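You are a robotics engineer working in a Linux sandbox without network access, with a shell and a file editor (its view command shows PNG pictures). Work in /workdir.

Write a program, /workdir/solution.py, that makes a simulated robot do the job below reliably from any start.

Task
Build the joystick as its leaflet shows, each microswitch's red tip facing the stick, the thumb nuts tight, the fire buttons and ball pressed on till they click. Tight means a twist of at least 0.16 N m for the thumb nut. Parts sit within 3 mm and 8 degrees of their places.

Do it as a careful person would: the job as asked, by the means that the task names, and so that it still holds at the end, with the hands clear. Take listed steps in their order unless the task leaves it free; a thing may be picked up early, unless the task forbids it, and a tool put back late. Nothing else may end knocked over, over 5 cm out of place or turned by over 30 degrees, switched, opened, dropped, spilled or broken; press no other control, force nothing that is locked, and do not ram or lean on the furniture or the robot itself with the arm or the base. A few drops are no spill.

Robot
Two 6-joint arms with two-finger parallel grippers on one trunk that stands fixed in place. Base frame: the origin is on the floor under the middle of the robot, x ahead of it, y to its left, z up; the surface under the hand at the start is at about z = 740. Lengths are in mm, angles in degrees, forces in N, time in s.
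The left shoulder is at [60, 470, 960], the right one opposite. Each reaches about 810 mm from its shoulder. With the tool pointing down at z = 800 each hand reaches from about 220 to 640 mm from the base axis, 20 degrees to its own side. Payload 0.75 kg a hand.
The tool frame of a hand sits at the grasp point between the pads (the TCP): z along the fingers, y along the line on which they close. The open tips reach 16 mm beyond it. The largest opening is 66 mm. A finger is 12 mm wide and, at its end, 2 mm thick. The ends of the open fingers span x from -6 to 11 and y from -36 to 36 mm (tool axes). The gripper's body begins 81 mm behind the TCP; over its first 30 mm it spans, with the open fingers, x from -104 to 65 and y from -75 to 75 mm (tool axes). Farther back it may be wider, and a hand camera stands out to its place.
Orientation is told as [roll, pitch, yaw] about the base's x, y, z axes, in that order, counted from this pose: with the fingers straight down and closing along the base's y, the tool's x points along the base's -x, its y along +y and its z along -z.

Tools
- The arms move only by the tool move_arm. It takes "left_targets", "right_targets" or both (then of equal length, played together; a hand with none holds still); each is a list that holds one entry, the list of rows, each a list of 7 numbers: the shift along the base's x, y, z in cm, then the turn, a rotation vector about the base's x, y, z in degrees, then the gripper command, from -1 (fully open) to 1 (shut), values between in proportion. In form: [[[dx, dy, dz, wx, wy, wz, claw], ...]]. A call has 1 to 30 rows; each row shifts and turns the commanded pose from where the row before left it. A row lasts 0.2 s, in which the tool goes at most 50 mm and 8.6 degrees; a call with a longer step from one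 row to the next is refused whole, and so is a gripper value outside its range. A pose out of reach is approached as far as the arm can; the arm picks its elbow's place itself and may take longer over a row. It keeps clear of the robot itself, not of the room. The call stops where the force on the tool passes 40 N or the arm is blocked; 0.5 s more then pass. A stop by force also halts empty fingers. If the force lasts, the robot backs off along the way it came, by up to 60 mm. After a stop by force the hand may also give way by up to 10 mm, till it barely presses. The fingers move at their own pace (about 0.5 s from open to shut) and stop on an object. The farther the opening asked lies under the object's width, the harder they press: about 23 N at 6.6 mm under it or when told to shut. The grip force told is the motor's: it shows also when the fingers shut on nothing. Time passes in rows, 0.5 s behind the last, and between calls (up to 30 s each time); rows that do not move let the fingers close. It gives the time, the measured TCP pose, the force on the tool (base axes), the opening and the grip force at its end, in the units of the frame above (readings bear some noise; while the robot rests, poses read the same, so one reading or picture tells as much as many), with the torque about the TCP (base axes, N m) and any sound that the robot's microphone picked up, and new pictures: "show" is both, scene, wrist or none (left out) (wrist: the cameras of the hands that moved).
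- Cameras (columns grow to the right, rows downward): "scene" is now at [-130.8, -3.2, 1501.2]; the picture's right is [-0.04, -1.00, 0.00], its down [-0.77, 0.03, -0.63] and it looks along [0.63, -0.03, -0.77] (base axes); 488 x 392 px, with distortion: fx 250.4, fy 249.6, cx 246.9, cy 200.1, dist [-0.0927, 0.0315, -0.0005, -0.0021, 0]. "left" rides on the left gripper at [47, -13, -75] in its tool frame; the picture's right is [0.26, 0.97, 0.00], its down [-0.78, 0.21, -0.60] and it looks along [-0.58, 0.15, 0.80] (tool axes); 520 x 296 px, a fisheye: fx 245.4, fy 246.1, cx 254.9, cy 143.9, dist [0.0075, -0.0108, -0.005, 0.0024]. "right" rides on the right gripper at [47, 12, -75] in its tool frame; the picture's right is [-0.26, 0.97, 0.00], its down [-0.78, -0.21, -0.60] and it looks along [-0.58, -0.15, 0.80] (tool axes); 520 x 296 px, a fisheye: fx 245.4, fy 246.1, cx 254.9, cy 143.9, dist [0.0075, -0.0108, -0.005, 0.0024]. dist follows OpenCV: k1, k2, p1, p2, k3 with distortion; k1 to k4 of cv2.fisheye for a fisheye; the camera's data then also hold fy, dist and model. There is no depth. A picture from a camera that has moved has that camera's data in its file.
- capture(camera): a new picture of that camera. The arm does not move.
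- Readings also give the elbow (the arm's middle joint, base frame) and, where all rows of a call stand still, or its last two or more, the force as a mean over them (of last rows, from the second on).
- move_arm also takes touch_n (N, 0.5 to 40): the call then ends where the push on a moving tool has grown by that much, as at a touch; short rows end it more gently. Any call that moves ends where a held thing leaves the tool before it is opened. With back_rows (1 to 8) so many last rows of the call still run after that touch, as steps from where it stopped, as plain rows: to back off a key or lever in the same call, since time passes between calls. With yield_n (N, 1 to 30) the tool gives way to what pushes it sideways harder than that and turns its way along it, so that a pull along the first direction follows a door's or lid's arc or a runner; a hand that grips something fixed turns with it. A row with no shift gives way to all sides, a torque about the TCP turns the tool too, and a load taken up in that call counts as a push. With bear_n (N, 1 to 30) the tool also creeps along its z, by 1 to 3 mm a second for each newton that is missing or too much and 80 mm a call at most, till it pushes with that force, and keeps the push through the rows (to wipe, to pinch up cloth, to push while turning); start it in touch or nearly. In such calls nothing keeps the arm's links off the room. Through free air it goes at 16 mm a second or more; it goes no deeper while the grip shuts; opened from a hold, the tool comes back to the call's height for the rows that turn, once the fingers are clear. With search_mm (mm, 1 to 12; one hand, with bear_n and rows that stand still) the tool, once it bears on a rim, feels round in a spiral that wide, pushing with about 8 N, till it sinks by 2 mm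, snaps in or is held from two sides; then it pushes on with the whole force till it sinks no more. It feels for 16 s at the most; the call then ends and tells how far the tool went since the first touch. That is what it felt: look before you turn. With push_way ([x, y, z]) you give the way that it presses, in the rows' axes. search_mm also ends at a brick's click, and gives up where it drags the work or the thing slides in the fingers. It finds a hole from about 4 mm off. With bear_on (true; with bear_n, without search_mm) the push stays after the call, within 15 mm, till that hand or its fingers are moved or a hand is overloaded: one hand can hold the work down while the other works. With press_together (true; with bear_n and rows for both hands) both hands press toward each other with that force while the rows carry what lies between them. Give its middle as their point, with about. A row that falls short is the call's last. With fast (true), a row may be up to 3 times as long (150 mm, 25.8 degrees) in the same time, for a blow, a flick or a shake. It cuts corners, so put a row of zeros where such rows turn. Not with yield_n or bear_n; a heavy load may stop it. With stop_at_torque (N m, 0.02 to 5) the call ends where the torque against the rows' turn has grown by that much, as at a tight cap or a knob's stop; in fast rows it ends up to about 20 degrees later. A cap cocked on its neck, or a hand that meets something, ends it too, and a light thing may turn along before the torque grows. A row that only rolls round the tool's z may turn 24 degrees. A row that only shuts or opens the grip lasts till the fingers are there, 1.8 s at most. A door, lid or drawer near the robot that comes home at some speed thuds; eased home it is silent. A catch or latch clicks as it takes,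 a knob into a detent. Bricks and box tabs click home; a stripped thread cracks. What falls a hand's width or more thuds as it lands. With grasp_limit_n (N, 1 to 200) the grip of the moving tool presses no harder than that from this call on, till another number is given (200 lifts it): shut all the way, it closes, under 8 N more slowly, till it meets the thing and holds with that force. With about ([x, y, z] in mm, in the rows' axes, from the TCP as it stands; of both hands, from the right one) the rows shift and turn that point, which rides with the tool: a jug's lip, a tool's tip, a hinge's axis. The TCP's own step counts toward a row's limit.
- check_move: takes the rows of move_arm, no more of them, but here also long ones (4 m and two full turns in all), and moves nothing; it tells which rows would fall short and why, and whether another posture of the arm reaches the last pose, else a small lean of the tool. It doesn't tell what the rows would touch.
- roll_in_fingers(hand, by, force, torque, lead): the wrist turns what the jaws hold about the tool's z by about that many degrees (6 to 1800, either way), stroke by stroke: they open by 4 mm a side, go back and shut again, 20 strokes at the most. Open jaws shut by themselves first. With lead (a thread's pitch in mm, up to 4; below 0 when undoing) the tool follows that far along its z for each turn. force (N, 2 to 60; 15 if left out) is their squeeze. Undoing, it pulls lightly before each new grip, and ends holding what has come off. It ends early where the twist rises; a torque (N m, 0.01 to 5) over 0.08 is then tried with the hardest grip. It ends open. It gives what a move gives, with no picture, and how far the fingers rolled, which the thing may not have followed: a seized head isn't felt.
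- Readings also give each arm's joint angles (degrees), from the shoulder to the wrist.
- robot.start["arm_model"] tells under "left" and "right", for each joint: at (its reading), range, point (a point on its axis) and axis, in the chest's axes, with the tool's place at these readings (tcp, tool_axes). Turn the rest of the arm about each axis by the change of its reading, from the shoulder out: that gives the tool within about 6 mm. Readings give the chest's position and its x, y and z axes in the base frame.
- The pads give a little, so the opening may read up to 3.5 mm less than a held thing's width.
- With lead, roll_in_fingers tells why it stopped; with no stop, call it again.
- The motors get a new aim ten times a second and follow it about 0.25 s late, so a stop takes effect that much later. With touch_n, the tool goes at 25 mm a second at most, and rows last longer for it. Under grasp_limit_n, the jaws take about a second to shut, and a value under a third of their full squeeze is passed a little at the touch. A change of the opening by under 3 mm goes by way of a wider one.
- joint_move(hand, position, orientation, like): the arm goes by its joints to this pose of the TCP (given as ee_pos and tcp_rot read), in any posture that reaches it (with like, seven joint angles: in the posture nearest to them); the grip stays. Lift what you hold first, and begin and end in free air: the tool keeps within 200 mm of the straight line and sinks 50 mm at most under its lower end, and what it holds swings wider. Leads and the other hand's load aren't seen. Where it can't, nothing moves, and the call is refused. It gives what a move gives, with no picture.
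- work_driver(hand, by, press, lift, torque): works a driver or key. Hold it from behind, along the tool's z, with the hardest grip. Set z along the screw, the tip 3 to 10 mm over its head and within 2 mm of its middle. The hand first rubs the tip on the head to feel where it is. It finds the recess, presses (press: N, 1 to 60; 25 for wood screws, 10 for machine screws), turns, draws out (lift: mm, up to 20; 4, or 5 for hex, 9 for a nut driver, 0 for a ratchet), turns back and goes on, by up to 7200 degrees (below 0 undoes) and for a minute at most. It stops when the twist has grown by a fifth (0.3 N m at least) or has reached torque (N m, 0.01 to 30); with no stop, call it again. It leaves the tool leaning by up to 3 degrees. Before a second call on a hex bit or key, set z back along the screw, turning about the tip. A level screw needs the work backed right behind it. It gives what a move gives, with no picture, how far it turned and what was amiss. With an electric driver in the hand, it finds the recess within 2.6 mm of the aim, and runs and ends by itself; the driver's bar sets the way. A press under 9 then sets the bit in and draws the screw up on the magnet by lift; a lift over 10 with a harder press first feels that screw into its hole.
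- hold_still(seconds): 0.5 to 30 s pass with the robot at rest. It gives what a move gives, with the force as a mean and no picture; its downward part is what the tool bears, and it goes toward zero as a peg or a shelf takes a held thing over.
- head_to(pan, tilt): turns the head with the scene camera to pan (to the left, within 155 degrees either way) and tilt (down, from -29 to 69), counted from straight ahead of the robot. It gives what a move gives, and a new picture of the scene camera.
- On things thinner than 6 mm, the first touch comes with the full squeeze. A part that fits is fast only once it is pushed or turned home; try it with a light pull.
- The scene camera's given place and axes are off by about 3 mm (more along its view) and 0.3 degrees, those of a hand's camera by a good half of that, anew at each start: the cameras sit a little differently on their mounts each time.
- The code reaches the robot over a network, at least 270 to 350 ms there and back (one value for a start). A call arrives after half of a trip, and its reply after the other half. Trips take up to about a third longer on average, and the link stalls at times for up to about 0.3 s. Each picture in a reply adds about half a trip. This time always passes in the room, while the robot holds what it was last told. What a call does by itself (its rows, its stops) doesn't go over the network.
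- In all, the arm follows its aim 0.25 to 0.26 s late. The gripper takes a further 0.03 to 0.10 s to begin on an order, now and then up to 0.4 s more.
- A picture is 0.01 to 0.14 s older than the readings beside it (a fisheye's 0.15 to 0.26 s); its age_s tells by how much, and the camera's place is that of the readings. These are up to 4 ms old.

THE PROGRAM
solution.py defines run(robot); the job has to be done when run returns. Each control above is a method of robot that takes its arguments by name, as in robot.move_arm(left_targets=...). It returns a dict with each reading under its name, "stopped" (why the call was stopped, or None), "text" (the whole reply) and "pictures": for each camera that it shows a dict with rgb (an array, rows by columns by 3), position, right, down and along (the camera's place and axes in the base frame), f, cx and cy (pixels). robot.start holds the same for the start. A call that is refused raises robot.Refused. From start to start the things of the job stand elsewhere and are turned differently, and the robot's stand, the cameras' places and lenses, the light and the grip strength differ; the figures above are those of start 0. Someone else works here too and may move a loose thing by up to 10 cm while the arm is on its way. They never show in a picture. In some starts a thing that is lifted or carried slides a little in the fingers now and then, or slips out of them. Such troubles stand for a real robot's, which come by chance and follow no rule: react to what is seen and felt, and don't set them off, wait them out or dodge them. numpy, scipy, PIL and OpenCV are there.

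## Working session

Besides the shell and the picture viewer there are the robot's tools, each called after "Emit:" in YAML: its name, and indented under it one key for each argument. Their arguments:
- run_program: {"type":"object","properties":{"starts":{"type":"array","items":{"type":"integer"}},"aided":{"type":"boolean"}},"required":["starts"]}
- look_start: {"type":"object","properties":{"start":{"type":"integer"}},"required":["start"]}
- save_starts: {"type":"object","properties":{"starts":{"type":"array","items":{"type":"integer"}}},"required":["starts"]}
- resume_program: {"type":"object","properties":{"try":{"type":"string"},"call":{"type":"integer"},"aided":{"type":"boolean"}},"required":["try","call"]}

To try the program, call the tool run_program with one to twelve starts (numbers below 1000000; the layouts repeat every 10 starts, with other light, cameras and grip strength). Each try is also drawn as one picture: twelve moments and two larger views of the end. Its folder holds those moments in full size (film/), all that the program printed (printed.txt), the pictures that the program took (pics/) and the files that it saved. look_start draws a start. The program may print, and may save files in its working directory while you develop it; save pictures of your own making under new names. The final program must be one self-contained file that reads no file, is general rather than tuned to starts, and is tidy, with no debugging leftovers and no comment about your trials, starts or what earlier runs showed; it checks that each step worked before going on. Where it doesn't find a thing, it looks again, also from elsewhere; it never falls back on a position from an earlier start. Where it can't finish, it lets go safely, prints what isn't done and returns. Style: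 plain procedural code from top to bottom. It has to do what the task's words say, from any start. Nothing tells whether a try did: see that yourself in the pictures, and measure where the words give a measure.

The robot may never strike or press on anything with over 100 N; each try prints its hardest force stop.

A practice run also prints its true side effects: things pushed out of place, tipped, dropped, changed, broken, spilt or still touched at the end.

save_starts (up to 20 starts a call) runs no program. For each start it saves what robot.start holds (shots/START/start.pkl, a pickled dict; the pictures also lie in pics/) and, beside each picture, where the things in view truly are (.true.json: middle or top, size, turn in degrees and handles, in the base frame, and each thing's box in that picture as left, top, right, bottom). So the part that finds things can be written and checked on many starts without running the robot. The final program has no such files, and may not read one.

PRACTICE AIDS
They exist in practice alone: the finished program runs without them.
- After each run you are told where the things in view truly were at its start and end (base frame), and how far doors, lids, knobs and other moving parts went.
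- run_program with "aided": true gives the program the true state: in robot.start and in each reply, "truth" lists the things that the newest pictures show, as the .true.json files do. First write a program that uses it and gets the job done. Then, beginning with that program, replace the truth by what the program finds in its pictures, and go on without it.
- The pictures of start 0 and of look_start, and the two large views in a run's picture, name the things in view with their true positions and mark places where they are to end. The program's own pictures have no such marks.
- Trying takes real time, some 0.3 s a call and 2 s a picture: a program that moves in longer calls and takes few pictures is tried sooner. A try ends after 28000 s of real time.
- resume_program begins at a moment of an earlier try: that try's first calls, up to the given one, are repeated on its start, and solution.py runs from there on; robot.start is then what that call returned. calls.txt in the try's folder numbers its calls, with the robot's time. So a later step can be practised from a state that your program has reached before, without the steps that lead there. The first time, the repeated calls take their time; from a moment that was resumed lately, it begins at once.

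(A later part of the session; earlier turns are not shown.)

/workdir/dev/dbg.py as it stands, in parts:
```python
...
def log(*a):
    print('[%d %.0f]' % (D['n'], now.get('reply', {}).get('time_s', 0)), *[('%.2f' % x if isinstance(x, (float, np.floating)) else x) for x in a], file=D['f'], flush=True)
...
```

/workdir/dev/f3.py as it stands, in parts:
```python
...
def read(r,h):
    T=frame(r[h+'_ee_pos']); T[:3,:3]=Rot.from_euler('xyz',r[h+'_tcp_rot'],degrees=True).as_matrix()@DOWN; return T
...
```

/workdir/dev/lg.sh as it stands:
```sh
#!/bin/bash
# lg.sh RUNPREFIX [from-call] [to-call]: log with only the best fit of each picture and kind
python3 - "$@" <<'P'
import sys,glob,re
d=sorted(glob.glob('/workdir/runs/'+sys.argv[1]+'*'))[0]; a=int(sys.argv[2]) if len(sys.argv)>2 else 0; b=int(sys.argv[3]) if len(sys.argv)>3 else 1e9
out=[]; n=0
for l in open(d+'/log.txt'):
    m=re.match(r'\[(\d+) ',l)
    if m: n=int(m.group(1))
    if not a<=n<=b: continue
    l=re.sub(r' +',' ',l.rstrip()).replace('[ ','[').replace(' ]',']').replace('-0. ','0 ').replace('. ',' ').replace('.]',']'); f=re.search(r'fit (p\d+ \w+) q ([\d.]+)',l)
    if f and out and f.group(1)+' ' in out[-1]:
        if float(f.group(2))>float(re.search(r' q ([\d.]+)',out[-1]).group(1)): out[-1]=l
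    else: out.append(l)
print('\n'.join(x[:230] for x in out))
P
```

```bash
cd /workdir && grep -E " roll|NUT|TROUBLE|DONE nut|ENTER nut" runs/048_start64/log.txt | cut -c1-190 | head -120
```

```text
[419 1057] ENTER nut left [-79.   0.  44.   0.  90.] err [ 2.3  1.1 18.4] in hand [-1.3  0.4 23.4] q [-63. -43.  71.   1.  60. -63.]
[436 1093] NUT 3.71 23.00 true [-0.8  0.  13. ] yaw 96 tilt 0 case [285.0, -47.0] -92.00
[437 1102]  roll 220.00 {'stop_at_torque': 0.1} ran 215.51 22.60 21.00
[447 1122] NUT 3.44 22.80 true [-0.8  0.  12. ] yaw -114 tilt 0 case [285.0, -47.0] -92.00
[448 1130]  roll 220.00 {'stop_at_torque': 0.1} ran 215.25 22.80 20.80
[457 1148] NUT 2.65 22.90 true [-0.8  0.  12. ] yaw 36 tilt 0 case [285.0, -47.0] -92.00
[458 1159]  roll 220.00 {'stop_at_torque': 0.1} ran 215.24 22.60 20.80
[468 1178] NUT 1.70 22.80 true [ 0.2  0.1 11. ] yaw -172 tilt 0 case [286.0, -47.0] -92.00
[469 1189]  roll 220.00 {'stop_at_torque': 0.1} ran 215.40 22.70 20.80
[478 1207] NUT 0.92 22.80 true [ 0.2  0.1 11. ] yaw -23 tilt 0 case [286.0, -48.0] -92.00
[479 1216]  roll 220.00 {'stop_at_torque': 0.1} ran 215.32 22.40 20.70
[488 1234] NUT 0.55 22.70 true [ 0.2  0.1 10. ] yaw 127 tilt 0 case [286.0, -48.0] -92.00
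[489 1244]  roll 220.00 {'stop_at_torque': 0.1} ran 215.62 22.50 21.20
[499 1264] NUT 0.51 22.60 true [0.2 0.1 9. ] yaw -83 tilt 0 case [286.0, -46.0] -92.00
[500 1273]  roll 220.00 {'stop_at_torque': 0.1} ran 215.09 22.40 20.40
[510 1292] NUT -0.52 22.80 true [0.2 0.1 9. ] yaw 65 tilt 0 case [286.0, -45.0] -92.00
[511 1302]  roll 220.00 {'stop_at_torque': 0.1} ran 215.54 22.30 20.60
[519 1319] NUT -1.17 22.80 true [-0.8  0.   8. ] yaw -143 tilt 0 case [286.0, -44.0] -92.00
[520 1329]  roll 220.00 {'stop_at_torque': 0.1} ran 215.41 22.60 20.80
[529 1347] NUT -2.13 22.90 true [-0.8  0.   8. ] yaw 6 tilt 0 case [286.0, -44.0] -92.00
[530 1351]  roll 220.00 {'stop_at_torque': 0.1} STOP 74.90 22.70 21.20
[540 1368] NUT -2.12 23.00 true [-1.1  0.   7. ] yaw -59 tilt 0 case [288.0, -43.0] -93.00
[541 1373]  roll 36 {'stop_at_torque': 0.19} STOP 23.99 22.40 21.50
[542 1375]  roll 14 {} ran 13.35 22.80 21.00
[552 1391] NUT -2.47 23.00 true [-0.5  0.2  7. ] yaw -64 tilt 0 case [290.0, -41.0] -94.00
[553 1396]  roll 36 {'stop_at_torque': 0.19} ran 36.20 22.80 20.80
[562 1410] NUT -2.06 22.70 true [-0.5  0.2  7. ] yaw -65 tilt 0 case [290.0, -40.0] -94.00
[563 1411]  roll 206.35 {'stop_at_torque': 0.1} STOP 4.78 22.80 21.20
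[573 1427] NUT -2.92 22.30 true [ 1.5 -0.7  7. ] yaw -65 tilt 0 case [290.0, -39.0] -94.00
[574 1432]  roll 36 {'stop_at_torque': 0.19} ran 35.92 21.10 20.80
[582 1445] NUT -2.09 22.80 true [-1.1  0.   7. ] yaw -65 tilt 0 case [287.0, -29.0] -93.00
[583 1448]  roll 194.27 {'stop_at_torque': 0.1} STOP 24.95 22.50 20.90
[591 1461] NUT -2.60 22.80 true [0.9 0.2 7. ] yaw -66 tilt 0 case [288.0, -28.0] -93.00
[592 1465]  roll 36 {'stop_at_torque': 0.165} ran 35.22 23.00 20.90
[602 1480] NUT -2.28 23.10 true [-0.5  0.2  7. ] yaw -66 tilt 0 case [288.0, -27.0] -94.00
[603 1482]  roll 187.71 {'stop_at_torque': 0.1} STOP 19.68 22.80 21.10
[613 1498] NUT -2.62 23.00 true [ 0.2 -0.7  7. ] yaw -67 tilt 0 case [290.0, -26.0] -95.00
[614 1502]  roll 36 {'stop_at_torque': 0.165} ran 35.62 23.10 20.80
[624 1518] NUT -2.84 23.00 true [-0.7  0.5  7. ] yaw -68 tilt 0 case [287.0, -24.0] -97.00
[625 1520]  roll 177.28 {'stop_at_torque': 0.1} STOP 14.28 22.60 21.20
[635 1535] NUT -3.02 22.80 true [-0.3 -0.1  7. ] yaw -67 tilt 0 case [289.0, -23.0] -99.00
[636 1540]  roll 36 {'stop_at_torque': 0.165} ran 35.34 22.60 21.10
[646 1556] NUT -2.44 22.50 true [-0.5  0.9  7. ] yaw -68 tilt 0 case [289.0, -23.0] -99.00
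[647 1557]  roll 162.78 {'stop_at_torque': 0.1} STOP 3.08 22.70 20.90
[656 1571] NUT -2.75 22.40 true [-0.7  0.1  7. ] yaw -68 tilt 0 case [291.0, -22.0] -100.00
[657 1576]  roll 36 {'stop_at_torque': 0.165} ran 35.74 21.20 20.70
[666 1591] NUT -2.80 22.80 true [-0.2  0.4  7. ] yaw -69 tilt 0 case [289.0, -19.0] -101.00
[667 1593]  roll 151.40 {'stop_at_torque': 0.1} STOP 25.95 22.70 20.90
[676 1608] NUT -2.59 22.80 true [ 0.6 -0.1  7. ] yaw -69 tilt 0 case [290.0, -18.0] -102.00
[677 1613]  roll 36 {'stop_at_torque': 0.165} ran 35.58 22.70 20.70
[687 1628] NUT -2.97 23.10 true [ 0.6 -0.1  7. ] yaw -70 tilt 0 case [290.0, -18.0] -102.00
[688 1630]  roll 140.41 {'stop_at_torque': 0.1} STOP 16.56 22.70 21.00
[691 1634] TROUBLE the nut does not get tight @ screw_down < bring_home < build_in < persist
[698 1650] NUT -2.21 22.90 true [ 1.4 -0.7  7. ] yaw -70 tilt 0 case [291.0, -17.0] -103.00
[699 1656]  roll 36 {'stop_at_torque': 0.165} ran 34.75 21.80 20.90
[709 1671] NUT -2.74 22.80 true [-0.2  0.3  7. ] yaw -70 tilt 0 case [292.0, -17.0] -104.00
[710 1673]  roll 129.24 {'stop_at_torque': 0.1} STOP 7.62 22.90 20.90
[720 1688] NUT -4.31 22.90 true [-0.2  0.3  7. ] yaw -70 tilt 0 case [292.0, -15.0] -104.00
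[721 1692]  roll 36 {'stop_at_torque': 0.165} ran 35.05 21.90 20.50
[731 1708] NUT -3.79 22.50 true [0.8 0.6 7. ] yaw -71 tilt 0 case [292.0, -14.0] -104.00
[732 1709]  roll 120.08 {'stop_at_torque': 0.1} STOP 2.32 22.70 20.90
[741 1723] NUT -1.82 22.90 true [ 1.  -0.4  7. ] yaw -71 tilt 0 case [291.0, -11.0] -104.00
[742 1727]  roll 36 {'stop_at_torque': 0.165} ran 35.58 22.70 20.90
[752 1742] NUT -1.79 22.90 true [ 0.6 -0.2  7. ] yaw -71 tilt 0 case [292.0, -11.0] -105.00
[753 1744]  roll 111.74 {'stop_at_torque': 0.1} STOP 23.22 22.70 20.90
[763 1760] NUT -2.13 22.90 true [-0.4 -0.4  7. ] yaw -71 tilt 0 case [292.0, -9.0] -105.00
[764 1764]  roll 36 {'stop_at_torque': 0.165} STOP 18.20 22.30 20.70
[765 1766]  roll 14 {} ran 12.87 22.60 21.20
[770 1774] DONE nut
[791 1820] ENTER nut right [ 79.   0.  44.   0. -90.] err [-0.9 -0.3 16.4] in hand [-0.4 -0.2 22.1] q [  61.  -49.   84.    1.   55. -106.]
[811 1871] NUT 3.90 23.10 true [ 0.8  0.6 13. ] yaw 154 tilt 0 case [291.0, -10.0] -104.00
[812 1878]  roll 220.00 {'stop_at_torque': 0.1} ran 216.52 23.10 20.90
[822 1899] NUT 2.27 23.10 true [-0.6  0.6 12. ] yaw -60 tilt 0 case [291.0, -10.0] -105.00
[823 1907]  roll 220.00 {'stop_at_torque': 0.1} ran 216.07 23.00 20.70
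[831 1924] NUT 1.57 22.60 true [ 0.6 -0.2 12. ] yaw 83 tilt 0 case [290.0, -11.0] -105.00
[832 1932]  roll 220.00 {'stop_at_torque': 0.1} ran 215.88 22.60 20.70
[841 1950] NUT 1.48 22.50 true [ 0.2  0.1 11. ] yaw -132 tilt 0 case [289.0, -12.0] -106.00
[842 1958]  roll 220.00 {'stop_at_torque': 0.1} ran 216.08 22.50 21.10
[851 1976] NUT 0.37 22.70 true [ 0.2  0.1 10. ] yaw 13 tilt 0 case [289.0, -12.0] -106.00
[852 1985]  roll 220.00 {'stop_at_torque': 0.1} ran 215.48 22.70 21.20
[862 2005] NUT 0.39 22.80 true [ 0.7  0.7 10. ] yaw 163 tilt 0 case [289.0, -12.0] -107.00
[863 2012]  roll 220.00 {'stop_at_torque': 0.1} ran 215.85 22.70 20.90
[872 2032] NUT -0.16 22.80 true [-0.7  0.7  9. ] yaw -50 tilt 0 case [288.0, -13.0] -108.00
[873 2039]  roll 220.00 {'stop_at_torque': 0.1} ran 215.99 22.60 21.10
[883 2058] NUT -0.72 22.80 true [-0.4 -0.3  9. ] yaw 99 tilt 0 case [288.0, -14.0] -108.00
[884 2065]  roll 220.00 {'stop_at_torque': 0.1} ran 215.63 22.70 20.80
[894 2085] NUT -1.45 22.60 true [-0.8  0.1  8. ] yaw -109 tilt 0 case [287.0, -14.0] -109.00
[895 2093]  roll 220.00 {'stop_at_torque': 0.1} ran 215.51 22.80 21.00
[905 2113] NUT -1.89 22.80 true [0.2 0.4 8. ] yaw 40 tilt 0 case [287.0, -15.0] -109.00
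[906 2117]  roll 220.00 {'stop_at_torque': 0.1} STOP 58.12 22.60 21.20
[914 2131] NUT -1.95 22.70 true [0.6 0.1 7. ] yaw -9 tilt 0 case [288.0, -16.0] -108.00
[915 2135]  roll 36 {'stop_at_torque': 0.19} STOP 30.55 22.50 21.40
[916 2137]  roll 14 {} ran 14.07 22.20 20.70
[925 2153] NUT -1.38 23.00 true [0.6 0.1 7. ] yaw -10 tilt 0 case [290.0, -22.0] -108.00
[926 2156]  roll 36 {'stop_at_torque': 0.19} STOP 21.11 22.40 21.00
[927 2158]  roll 14 {} ran 12.25 22.70 21.00
[932 2166] DONE nut
```

```bash
cd /workdir; ls runs/048_start64 | grep -v -E "^cp_" 
```

```text
calls.txt
dbg
film
film.png
log.txt
moves.pkl
pics
printed.txt
solution.py
```

```bash
cd /workdir && for d in runs/048_*; do echo "== $d"; grep -E " roll|NUT|DONE nut" $d/log.txt | awk '/NUT/{for(i=1;i<=NF;i++) if($i=="yaw") y=$(i+1); pend=y; if(on) printf " [%s]", y} /roll/{ if($0 ~ /STOP/ && !on){on=1; printf "  "}; if(on){ n=$4; s=($0 ~ /STOP/)?"S":"r"; for(i=1;i<=NF;i++) if($i=="STOP"||$i=="ran") a=$(i+1); printf " %d:%s%d", n, s, a } } /DONE/{print ""; on=0}' | cut -c1-260; grep "FITTED nut" $d/log.txt | sed -E 's/.*yaw (-?[0-9]+).*/\1/' | tr '\n' ' '; echo; done 2>&1 | head -70
```

```text
== runs/048_start50
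   220:S73 [-177] 36:S15 14:r12 [-179] 36:S8 14:r12
   212:S71 [3] 36:S21 14:r12 [-8] 36:S15 14:r12
-179 -8 
== runs/048_start51
   220:S36 [-22] 36:S8 14:r12 [-33] 36:S9 14:r11
   220:S21 [-9] 36:S7 14:r12 [-23] 36:S4 14:r11
-36 -24 
== runs/048_start52
   220:S41 [-27] 36:S23 14:r11 [-42] 36:S2 14:r11
   220:S16 [0] 36:S22 14:r12 [-7] 36:S16 14:r11
-42 -13 
== runs/048_start53
   220:S60 [-165] 36:S5 14:r12 [-175] 36:S4 14:r12
   220:S43 [-148] 36:S17 14:r12 [-158] 36:S19 14:r12
-176 -162 
== runs/048_start54
   208:S80 [-63] 36:S19 14:r12 [-69] 36:S19 14:r12
   220:S33 [-4] 36:S2 14:r12 [-3] 36:S11 14:r12
-70 -12 
== runs/048_start55
   220:S16 [57] 36:S30 14:r13 [48] 36:S24 14:r13
   220:S32 [75] 36:S6 14:r12 [66] 36:S1 14:r12
47 65 
== runs/048_start56
   220:S35 [159] 36:S12 14:r11 [147] 36:S13 14:r12
   220:S44 [122] 36:S20 14:r12 [111] 36:S2 14:r13
144 111 
== runs/048_start57
   220:S52 [82] 36:S7 14:r12 [65] 36:S5 14:r12
   220:S27 [162] 36:S12 14:r11 [146] 36:S11 14:r11
65 145 
== runs/048_start58
   220:S50 [58] 36:S26 14:r13 [57] 36:S13 14:r12
   220:S59 [77] 36:S2 14:r12 [74] 36:r34 [72] 205:S17 [73] 36:S20 14:r13
55 72 
== runs/048_start59
   220:S187 [163] 36:S5 14:r11 [160] 36:S3 14:r12
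   220:S32 [-39] 36:S4 14:r11 [-49] 36:S3 14:r11
154 -112 -50 
== runs/048_start63
   220:S43 [-169] 36:S4 14:r11 [-176] 36:S3 14:r12
   220:S24 [-160] 36:S9 14:r12 [-176] 36:S6 14:r12
-177 -177 
== runs/048_start64
   220:S74 [-59] 36:S23 14:r13 [-64] 36:r36 [-65] 206:S4 [-65] 36:r35 [-65] 194:S24 [-66] 36:r35 [-66] 187:S19 [-67] 36:r35 [-68] 177:S14 [-67] 36:r35 [-68] 162:S3 [-68] 36:r35 [-69] 151:S25 [-69] 36:r35 [-70] 140:S16 [-70] 36:r34 [-70] 129:S7 [-70] 36:r35 [-7
   220:S58 [-9] 36:S30 14:r14 [-10] 36:S21 14:r12
-71 -11 
```

```bash
cd /workdir && cat > dev/nuts.py <<'EOF'
import glob, re, sys, collections
out = collections.defaultdict(list)
for d in sorted(glob.glob('/workdir/runs/04[0-9]_start*')):
    try: L = open(d + '/log.txt').read().split('\n')
    except: continue
    s = int(d.split('start')[1]); cur = None
    for l in L:
        m = re.search(r'ENTER nut (\w+) \[ *(-?\d+)', l)
        if m: cur = dict(side=m.group(2), hand=m.group(1), seq=[], first=None, stopped=False, turned=0, F=0)
        if cur is None: continue
        m = re.search(r'(NUT|FITTED nut).* yaw (-?\d+)', l)
        if m:
            y = int(m.group(2))
            if cur['first'] is None: cur['first'] = y
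            if cur['stopped']: cur['seq'].append(y)
        m = re.search(r' roll .* (STOP|ran) (-?[\d.]+) ([\d.]+) ([\d.]+)', l)
        if m:
            cur['F'] = float(m.group(4))
            if m.group(1) == 'STOP': cur['stopped'] = True
        if 'DONE nut' in l: out[s % 10, cur['side']].append((d.split('/')[-1][:3] + '.%d' % s, cur['hand'][0], cur['first'], cur['seq'][:1], cur['seq'][-1:], cur['F'])); cur = None
for k in sorted(out): print(k, ' | '.join('%s %s f%s %s>%s F%.0f' % (a, h, f, s0[0] if s0 else '', s1[0] if s1 else '', F) for a, h, f, s0, s1, F in out[k]))
EOF
python dev/nuts.py | cut -c1-330
```

```text
(0, '-79') 043.10 l f101 -75>-86 F33 | 043.20 l f-174 21>8 F28 | 046.30 r f-15 -170>-178 F33 | 047.40 r f-26 176>171 F28 | 048.50 r f-17 -177>-179 F27
(0, '79') 043.10 r f-21 175>170 F33 | 043.20 r f-25 177>171 F29 | 046.30 l f-177 15>4 F33 | 047.40 l f-78 115>113 F28 | 048.50 l f167 3>-8 F27
(1, '-79') 043.11 r f-102 -95>-112 F33 | 043.21 r f95 -58>-73 F33 | 046.31 r f-21 -174>176 F33 | 047.41 r f-113 88>82 F33 | 048.51 r f144 -9>-24 F33
(1, '79') 043.11 r f-45 156>149 F33 | 043.21 r f133 -30>-34 F33 | 046.31 r f-45 161>149 F33 | 047.41 r f-116 83>83 F33 | 048.51 r f133 -22>-36 F33
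(2, '-79') 043.12 r f-164 47>38 F20 | 043.22 r f156 3>-13 F33 | 047.32 r f24 -128>-144 F33 | 047.42 l f-175 30>20 F26 | 048.52 r f157 0>-13 F33
(2, '79') 043.12 r f125 -175>-179 F20 | 043.22 r f126 -25>-39 F33 | 046.32 r f156 5>-10 F33 | 047.32 r f124 -161>-167 F33 | 047.42 r f155 1>-10 F26 | 048.52 r f125 -27>-42 F33
(3, '-79') 046.33 r f-83 125>114 F22 | 048.53 r f6 -148>-162 F33 | 048.63 r f6 -160>-177 F33
(3, '79') 046.33 l f-165 30>23 F22 | 048.53 r f-7 -165>-176 F33 | 048.63 r f-8 -169>-177 F33
(4, '-79') 046.34 l f104 -58>-72 F32 | 047.44 r f72 -87>-97 F33 | 048.54 l f105 -63>-70 F33 | 048.64 l f96 -59>-71 F21
(4, '79') 046.34 r f113 -41>-56 F32 | 048.54 r f156 -4>-12 F33 | 048.64 r f154 -9>-11 F21
(5, '-79') 043.25 r f37 -111>-119 F23 | 046.35 r f-138 67>61 F22 | 047.35 r f-143 58>51 F22 | 047.45 r f47 -109>-120 F30 | 048.55 r f-154 57>47 F24
(5, '79') 043.25 r f124 -31>-40 F23 | 047.35 r f48 176>166 F23 | 047.45 r f-146 59>45 F30 | 048.55 r f-132 75>65 F24
(6, '-79') 043.26 r f-77 134>120 F34 | 046.36 r f-80 124>113 F32 | 046.46 r f-54 157>144 F27 | 047.36 r f99 -59>-69 F32 | 048.56 r f-52 159>144 F33
(6, '79') 043.26 r f-50 163>143 F33 | 046.36 r f-52 128>110 F32 | 046.46 r f-176 31>16 F28 | 047.36 r f-53 158>143 F32 | 048.56 r f-84 122>111 F33
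(7, '-79') 043.17 l f-115 78>75 F21 | 046.37 l f-123 80>71 F21 | 046.47 l f-116 79>70 F33 | 047.37 l f-116 83>70 F21 | 048.57 l f-128 82>65 F33
(7, '79') 043.17 r f-51 162>154 F21 | 046.37 r f-53 154>144 F21 | 046.47 r f-53 148>140 F33 | 047.37 r f-54 152>143 F22 | 048.57 r f-53 162>145 F32
(8, '-79') 043.28 r f-142 70>58 F21 | 046.38 l f-123 82>63 F28 | 047.48 l f-119 81>65 F33 | 048.58 l f-121 77>72 F21
(8, '79') 043.28 r f126 -24>-34 F21 | 046.38 r f-143 71>53 F28 | 047.48 r f-151 52>38 F33 | 048.58 r f-145 58>55 F21
(9, '-79') 046.39 r f156 6>-6 F32 | 047.49 r f127 -30>-36 F27 | 048.59 r f127 163>154 F33
(9, '79') 046.39 r f6 -135>-161 F32 | 047.49 r f-113 84>82 F27 | 048.59 r f124 -39>-50 F34
```

```bash
cd /workdir && dev/lg.sh 048_start59 515 575 | grep -v -E "   at |settle" | cut -c1-200 | head -60
```

```text
[519 1264] taken, width 22.30 force [0.4, 0.3, -8.8]
[519 1264] CHECKPOINT put_nut_519
[521 1272] fit p114 nut q 0.89 [267.8 -122.3 799.9 0.9 179.6] moved [1.9 -0.6 -3.5 0.1 1.2 -0]
[521 1272] fit p114 several q 0.61 [269.1 -42.9 741.3 0.5 -90.5] moved [0.1 -1 1.3 -0.5 0.1 -0.1]
[525 1280] TOUCH went 2.43 steps 2 at 51.52 22.30 [-1.6 -4.3 11.6]
[527 1284] floor shift -0.98
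[527 1284] ENTER nut right [79 0 44 0 -90] err [0.2 0.2 17.6] in hand [0.3 -0.2 24.2] q [58 -56 94 3 52 -124]
[529 1287] fit p115 nut q 0.89 [268.1 -120 794.8 0.8 179.4] moved [1 -0.4 -2.1 -0.3 0.3 -0]
[529 1287] fit p115 several q 0.63 [269.1 -43.1 741.3 0.5 -90.5] moved [0.3 0.1 1.3 -0.5 0.1 -0]
[530 1289] lined [-0.5 0.8 9] 1
[531 1290] at [0.9 -0.2 5.3] F [-4 -5 2]
[532 1297] at [3.2 -1.2 3.8] F [-4 -5 3]
[533 1298] fit p116 nut q 1.00 [267.3 -125.1 789.9 5.5 -41] moved [2.7 0 2.4 -0.7 -14.5 0]
[533 1298] IN [3.3 -1 3.9]
[536 1303] CHECKPOINT home_nut_536
[538 1311] fit p117 nut q 0.14 [263 -122.9 789 0.5 179.5] moved [-0.3 -0.1 -0.1 0.1 0 0]
[538 1311] fit p117 several q 0.21 [266.4 -43.2 741.8 0.6 -92.6] moved [-0.6 3.1 0.4 0 0.2 -2.1]
[539 1312] fit p118 several q 0.50 [269.2 -42.7 741.4 0.3 -90.4] moved [-0.4 0.1 1.4 -0.3 0.2 0.1]
[539 1312] fit p118 nut q 0.19 [281.1 -122.9 788.3 40.6 179.5] moved [-2.5 -0.7 -1.2 1 10.9 0]
[539 1312] FITTED nut None true [-34 33.4 -37] yaw -112 tilt 0 case [269.0, -42.0] -91.00
[539 1312] TAKE BACK
[539 1312] TROUBLE the nut does not sit as it should @ take_back < grip_nut < screw_down < bring_home < build_in < persist
[539 1312] SURVEY
[541 1319] SURVEY
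[544 1326] fit p121 nut q 0.89 [301.1 -154.4 739.2 0.1 135.3] moved [0.8 -0.5 -0.8 0 0.1 0.3]
[544 1326] fit p121 washer q 0.25 [300.5 -156.1 739.3 0 135.2] moved [-0.5 -1 0.1 0 -0.1 -0]
[544 1326] examine right nut [298.7 -151.2 740 0 135] [301.1 -154.4 740 0 135.3] [([301.0, -155.0, 747.0], 67.0, 0)]
[544 1326] TAKE right nut cost 0.2 tilt 0 at [301.1 -154.4 740 0 90.3] q [53 -49 98 0 41 -38]
[546 1330] fit p122 nut q 0.66 [300.8 -155.6 739.6 0.1 90.3] moved [-0.2 -0.3 -0.4 0 0.1 0]
[551 1339] taken, width 22.40 force [-0.9, -2.5, -8.6]
[551 1339] CHECKPOINT put_nut_551
[553 1344] fit p123 nut q 0.94 [266.1 -122.2 803.1 0.1 179.6] moved [1.4 -0.6 -1.5 0 0.5 -0]
[553 1344] fit p123 several q 0.61 [269.1 -43 741.6 0.5 -90.5] moved [0.3 -0.1 1.6 -0.5 0.1 -0.1]
[558 1353] TOUCH went 5.20 steps 3 at 48.02 22.40 [4.7 4.9 12.5]
[560 1357] floor shift -2.27
[560 1357] ENTER nut right [79 0 44 0 -90] err [-3.6 1 19.2] in hand [-0.8 -0.5 21.8] q [58 -55 94 2 51 -122]
[562 1360] fit p124 nut q 0.90 [268.8 -121.6 795.4 0.8 179.5] moved [0.9 -0.4 -0.9 0.3 1.6 -0]
[562 1360] fit p124 several q 0.61 [269 -43.1 741.5 0.4 -90.4] moved [0.1 -0.1 1.5 -0.3 0.2 0.1]
[564 1363] lined [-1.2 1.2 12.3] 2
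[565 1365] at [0.6 0.1 6.8] F [0 -1 7]
[565 1365] rub 1.20
[566 1371] at [0.2 -0.1 5.7] F [-2 -3 5]
[567 1378] at [1.1 0.3 5.3] F [-4 -5 0]
[568 1379] fit p125 nut q 0.99 [269.7 -123.8 787.9 1.7 -40.2] moved [0.7 0.1 -0.1 0.3 -1.2 0]
[568 1379] IN [1.1 0.4 5.3]
[571 1384] CHECKPOINT home_nut_571
[573 1391] fit p126 nut q 0.90 [267.7 -122.4 786.3 0.5 179.6] moved [0.6 -0.6 -1.8 -0.2 0.6 0]
[573 1391] fit p126 several q 0.44 [269.1 -42.9 739.8 0.7 -90.4] moved [-0.3 1.1 0.7 0.1 0.4 -0]
```

```bash
cd /workdir && dev/lg.sh 048_start55 515 548 | cut -c1-180 | head -50; echo; dev/lg.sh 048_start51 128 150 | cut -c1-200 | head -30
```

```text
[515 1232] settle [-1.7 -1.1 0.5] -> [0.9 1.1 2] 2
[517 1236] taken, width 23.20 force [6.9, 8.3, -7.6]
[517 1236] CHECKPOINT put_nut_517
[519 1242] fit p112 nut q 0.86 [284.3 -118.4 803.1 1.1 -162.4] moved [0.1 -0.6 1.1 0.2 0.8 -0]
[519 1242] fit p112 several q 0.62 [263.5 -42.1 741.7 0.3 -72.9] moved [0.2 0 1.7 0.2 -0.2 -0.2]
[525 1251] TOUCH went 8.10 steps 4 at 48.58 23.20 [-1.6 -3.2 11.1]
[527 1256] floor shift -3.89
[527 1256] ENTER nut right [79 0 44 0 -90] err [-0.6 1.4 17.2] in hand [-0.8 -0.7 23] q [57 -53 90 0 53 -140]
[529 1259] fit p113 nut q 0.88 [286.4 -116.7 793.5 1.1 -162.9] moved [-0.5 0.2 0.7 0.2 0.7 0]
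[529 1259] fit p113 several q 0.62 [263.5 -42.4 741.9 0.3 -72.9] moved [0.2 -0.1 1.9 0.1 -0.3 -0]
[530 1260] lined [-0.9 0.4 10.5] 1
[531 1262] at [0.6 0.1 6.7] F [-1 -3 7]
[531 1262] rub 1.20
[532 1269] at [-0.2 1.1 6.5] F [-2 -4 8]
[532 1269] rub 1.20
[533 1275] at [0 1.5 6.3] F [0 0 8]
[534 1282] at [2.5 5 6.4] F [3 1 11]
[535 1288] at [0.5 5 6.2] F [2 3 -0]
[535 1288] TROUBLE the nut is cocked on its stud @ start_thread < enter < put_in < build_in < persist
[535 1288] SURVEY
[537 1295] LAY [455 -165 740 0 0]
[542 1309] SURVEY
[546 1319] fit p116 nut q 0.93 [457.3 -161.6 739.5 0.1 -179.8] moved [0 -0.6 -0.5 0.1 -0.1 0.2]
[546 1319] fit p116 washer q 0.21 [455.3 -162.3 739.5 0.2 -179.8] moved [-0.6 1.2 0 0 -0.1 0]
[546 1319] examine right nut [459.9 -159.7 740 0 180] [457.3 -161.6 740 0 -179.8] [([458.0, -161.0, 747.0], -90.0, 0)]
[546 1319] TAKE right nut cost 0.0 tilt 0 at [457.3 -161.6 740 0 -179.8] q [38 -34 68 0 56 -142]
[548 1326] fit p117 nut q 0.93 [455.7 -161.9 739.2 0.3 -179.8] moved [0.6 -0.2 -0.8 0 0.3 0.1]

[128 353] settle [-1.5 0.6 1] -> [1 -0.4 1.2] 1
[131 358] settle [1.7 -0.6 1.2] -> [-0.4 -0.5 -0.2] 2
[136 366] TROUBLE the bush did not come up @ grip < take < shift < fetch < fetch < build_in < persist
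[136 366] SURVEY
[138 371] SURVEY
[141 378] fit p43 bush q 0.90 [643.1 85.5 739.9 0.1 -180] moved [0.3 0.4 -0.1 0 -0.1 0]
[141 378] examine left bush [648.3 100 740 0 180] [643.1 85.5 740 0 -180] [([643.0, 93.0, 746.0], 146.0, 0)]
[141 378] TAKE left bush cost 4.0 tilt 40 at [643.1 85.5 740 0 -45] q [-31 -16 40 -20 28 29] to [560 210 740 0 -80]
[143 386] fit p44 bush q 0.00 [647.4 83.1 740 0 -45] moved [0 0 0 0 0 0]
[143 386] TROUBLE the bush is not where it was @ take < shift < fetch < fetch < build_in < persist
[143 386] SURVEY
[145 391] SURVEY
[148 398] fit p47 bush q 0.88 [584.5 154.1 740.1 0.1 180] moved [0.3 0 0.1 0.1 -0.1 -0]
[148 398] examine left bush [587.2 167.1 740 0 180] [584.5 154.1 740 0 180] [([582.0, 160.0, 746.0], 136.0, 0)]
[148 398] TAKE left bush cost 0.8 tilt 16 at [584.5 154.1 740 0 -45] q [-30 -22 45 -5 52 18] to [560 210 740 0 0]
[150 406] fit p48 bush q 0.88 [583.4 154.9 739.7 0.2 -45] moved [0.1 -0.1 -0.3 0 0.2 0]
```

```bash
cd /workdir && cat > dev/nuts2.py <<'EOF'
import glob, re
rows = []
for d in sorted(glob.glob('/workdir/runs/04[3-9]_start*')):
    try: L = open(d + '/log.txt').read().split('\n')
    except: continue
    cur = None
    for l in L:
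        m = re.search(r'ENTER nut .* in hand \[ *(\S+) +(\S+) +([-\d.]+)', l)
        if m: cur = dict(d=d.split('/')[-1], x=float(m.group(1)), z=float(m.group(3)), rubs=0, at=None, tip=None)
        if cur is None: continue
        if ' rub ' in l: cur['rubs'] += 1
        m = re.search(r'\] IN \[(.*)\]', l)
        if m: cur['at'] = m.group(1)
        m = re.search(r'fit p\d+ nut q (\S+) \[(.*?)\]', l)
        if m and not cur['at']: cur['tip'] = m.group(2).split()[3]
        if 'TROUBLE' in l or re.search(r'\] NUT ', l):
            rows.append((cur['z'], cur['x'], cur['rubs'], cur['at'], cur['tip'], cur['d'], l.split('TROUBLE')[1][:40] if 'TROUBLE' in l else 'ok')); cur = None
rows.sort(key=lambda r: r[0])
import numpy as np
print(len(rows), np.percentile([r[0] for r in rows], [0, 10, 50, 90, 100]))
for r in rows:
    if r[-1] != 'ok' or r[0] > 23.5 or r[0] < 19: print(r)
import math
print(sorted(round(math.hypot(*map(float, r[3].split()[:2])), 1) for r in rows if r[-1] == 'ok' and r[3]))
print(sorted(float(r[3].split()[2]) for r in rows if r[-1] == 'ok' and r[3] and r[5] >= '047'))
print(sorted(float(r[4]) for r in rows if r[-1] == 'ok' and r[3] and r[5] >= '048'))
EOF
python dev/nuts2.py | cut -c1-600; grep -n "nut" src/d_things.py src/g_plan.py | cut -c1-220
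```

```text
92 [18.5  20.31 21.9  23.09 26.6 ]
(18.5, 2.5, 1, '-1.2  4.3  2. ', '0.8', '043_start10', 'ok')
(20.3, -0.4, 0, ' 3.6 -3.6  5. ', '1.3', '047_start44', ' the nut is not where it was @ grip_nut ')
(23.0, -0.8, 2, None, '1.1', '048_start55', ' the nut is cocked on its stud @ start_t')
(23.7, 0.6, 0, ' 0.1 -0.4  5.1', '1.1', '046_start39', 'ok')
(23.9, -0.6, 1, ' 0.4 -0.7  3.9', '30.7', '048_start59', 'ok')
(24.2, 0.3, 0, ' 3.3 -1.   3.9', '30.8', '048_start59', ' the nut does not sit as it should @ tak')
(24.4, -0.8, 2, '2.2 0.4 5. ', '1.2', '047_start49', 'ok')
(24.7, -0.9, 1, '1.9 0.8 5.2', '1.', '047_start48', 'ok')
(26.6, 0.5, 10, None, '1.1', '047_start49', ' the nut does not go in @ enter < put_in')
[0.1, 0.3, 0.3, 0.4, 0.4, 0.6, 0.6, 0.7, 0.7, 0.7, 0.8, 0.8, 0.8, 0.9, 0.9, 0.9, 0.9, 0.9, 1.0, 1.0, 1.1, 1.1, 1.1, 1.2, 1.2, 1.2, 1.2, 1.2, 1.2, 1.3, 1.3, 1.4, 1.4, 1.5, 1.5, 1.5, 1.6, 1.6, 1.6, 1.7, 1.7, 1.7, 1.7, 1.7, 1.7, 1.7, 1.7, 1.8, 1.8, 1.8, 1.8, 1.8, 1.8, 1.9, 2.0, 2.0, 2.0, 2.1, 2.1, 2.1, 2.1, 2.2, 2.2, 2.2, 2.3, 2.3, 2.3, 2.3, 2.3, 2.4, 2.5, 2.5, 2.5, 2.6, 2.6, 2.6, 2.7, 2.7, 2.7, 2.7, 2.8, 2.8, 2.9, 3.2, 3.6, 3.9, 4.2, 4.5]
[3.4, 3.9, 4.1, 4.5, 4.6, 4.6, 4.6, 4.6, 4.7, 4.7, 4.7, 4.7, 4.8, 4.8, 4.8, 4.8, 4.9, 4.9, 4.9, 4.9, 4.9, 4.9, 4.9, 4.9, 5.0, 5.0, 5.0, 5.1, 5.1, 5.1, 5.1, 5.1, 5.1, 5.1, 5.1, 5.1, 5.2, 5.2, 5.2, 5.2, 5.2, 5.3, 5.3, 5.3, 5.4]
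[25.9, 26.8, 27.6, 27.8, 27.9, 28.8, 29.2, 29.6, 29.7, 29.8, 30.0, 30.0, 30.1, 30.2, 30.2, 30.3, 30.5, 30.7, 30.7, 30.8, 31.5, 31.6, 32.8, 32.9]
src/d_things.py:34:    nut=[rod(0, 0, 7, 0, 4.2, BRASS, weight=0), rod(0, 0, 11.7, 4.2, 14.9, BRASS, hole=2.8)],
src/d_things.py:39:ROUND = ("bush", "shaft", "nut", "button", "washer", "ball")
src/d_things.py:50:    nut=([flat(-79, 0, 44), flat(79, 0, 44)], ANY_TURN, 22, 7.2, 6.3, 5, 18),
src/g_plan.py:22:    nut=[hold(24, 5, 4.5, 0, places=((-3.6, 0),)), hold(24, 5, 4.5, -1)],
src/g_plan.py:66:    if kind == "nut":
```

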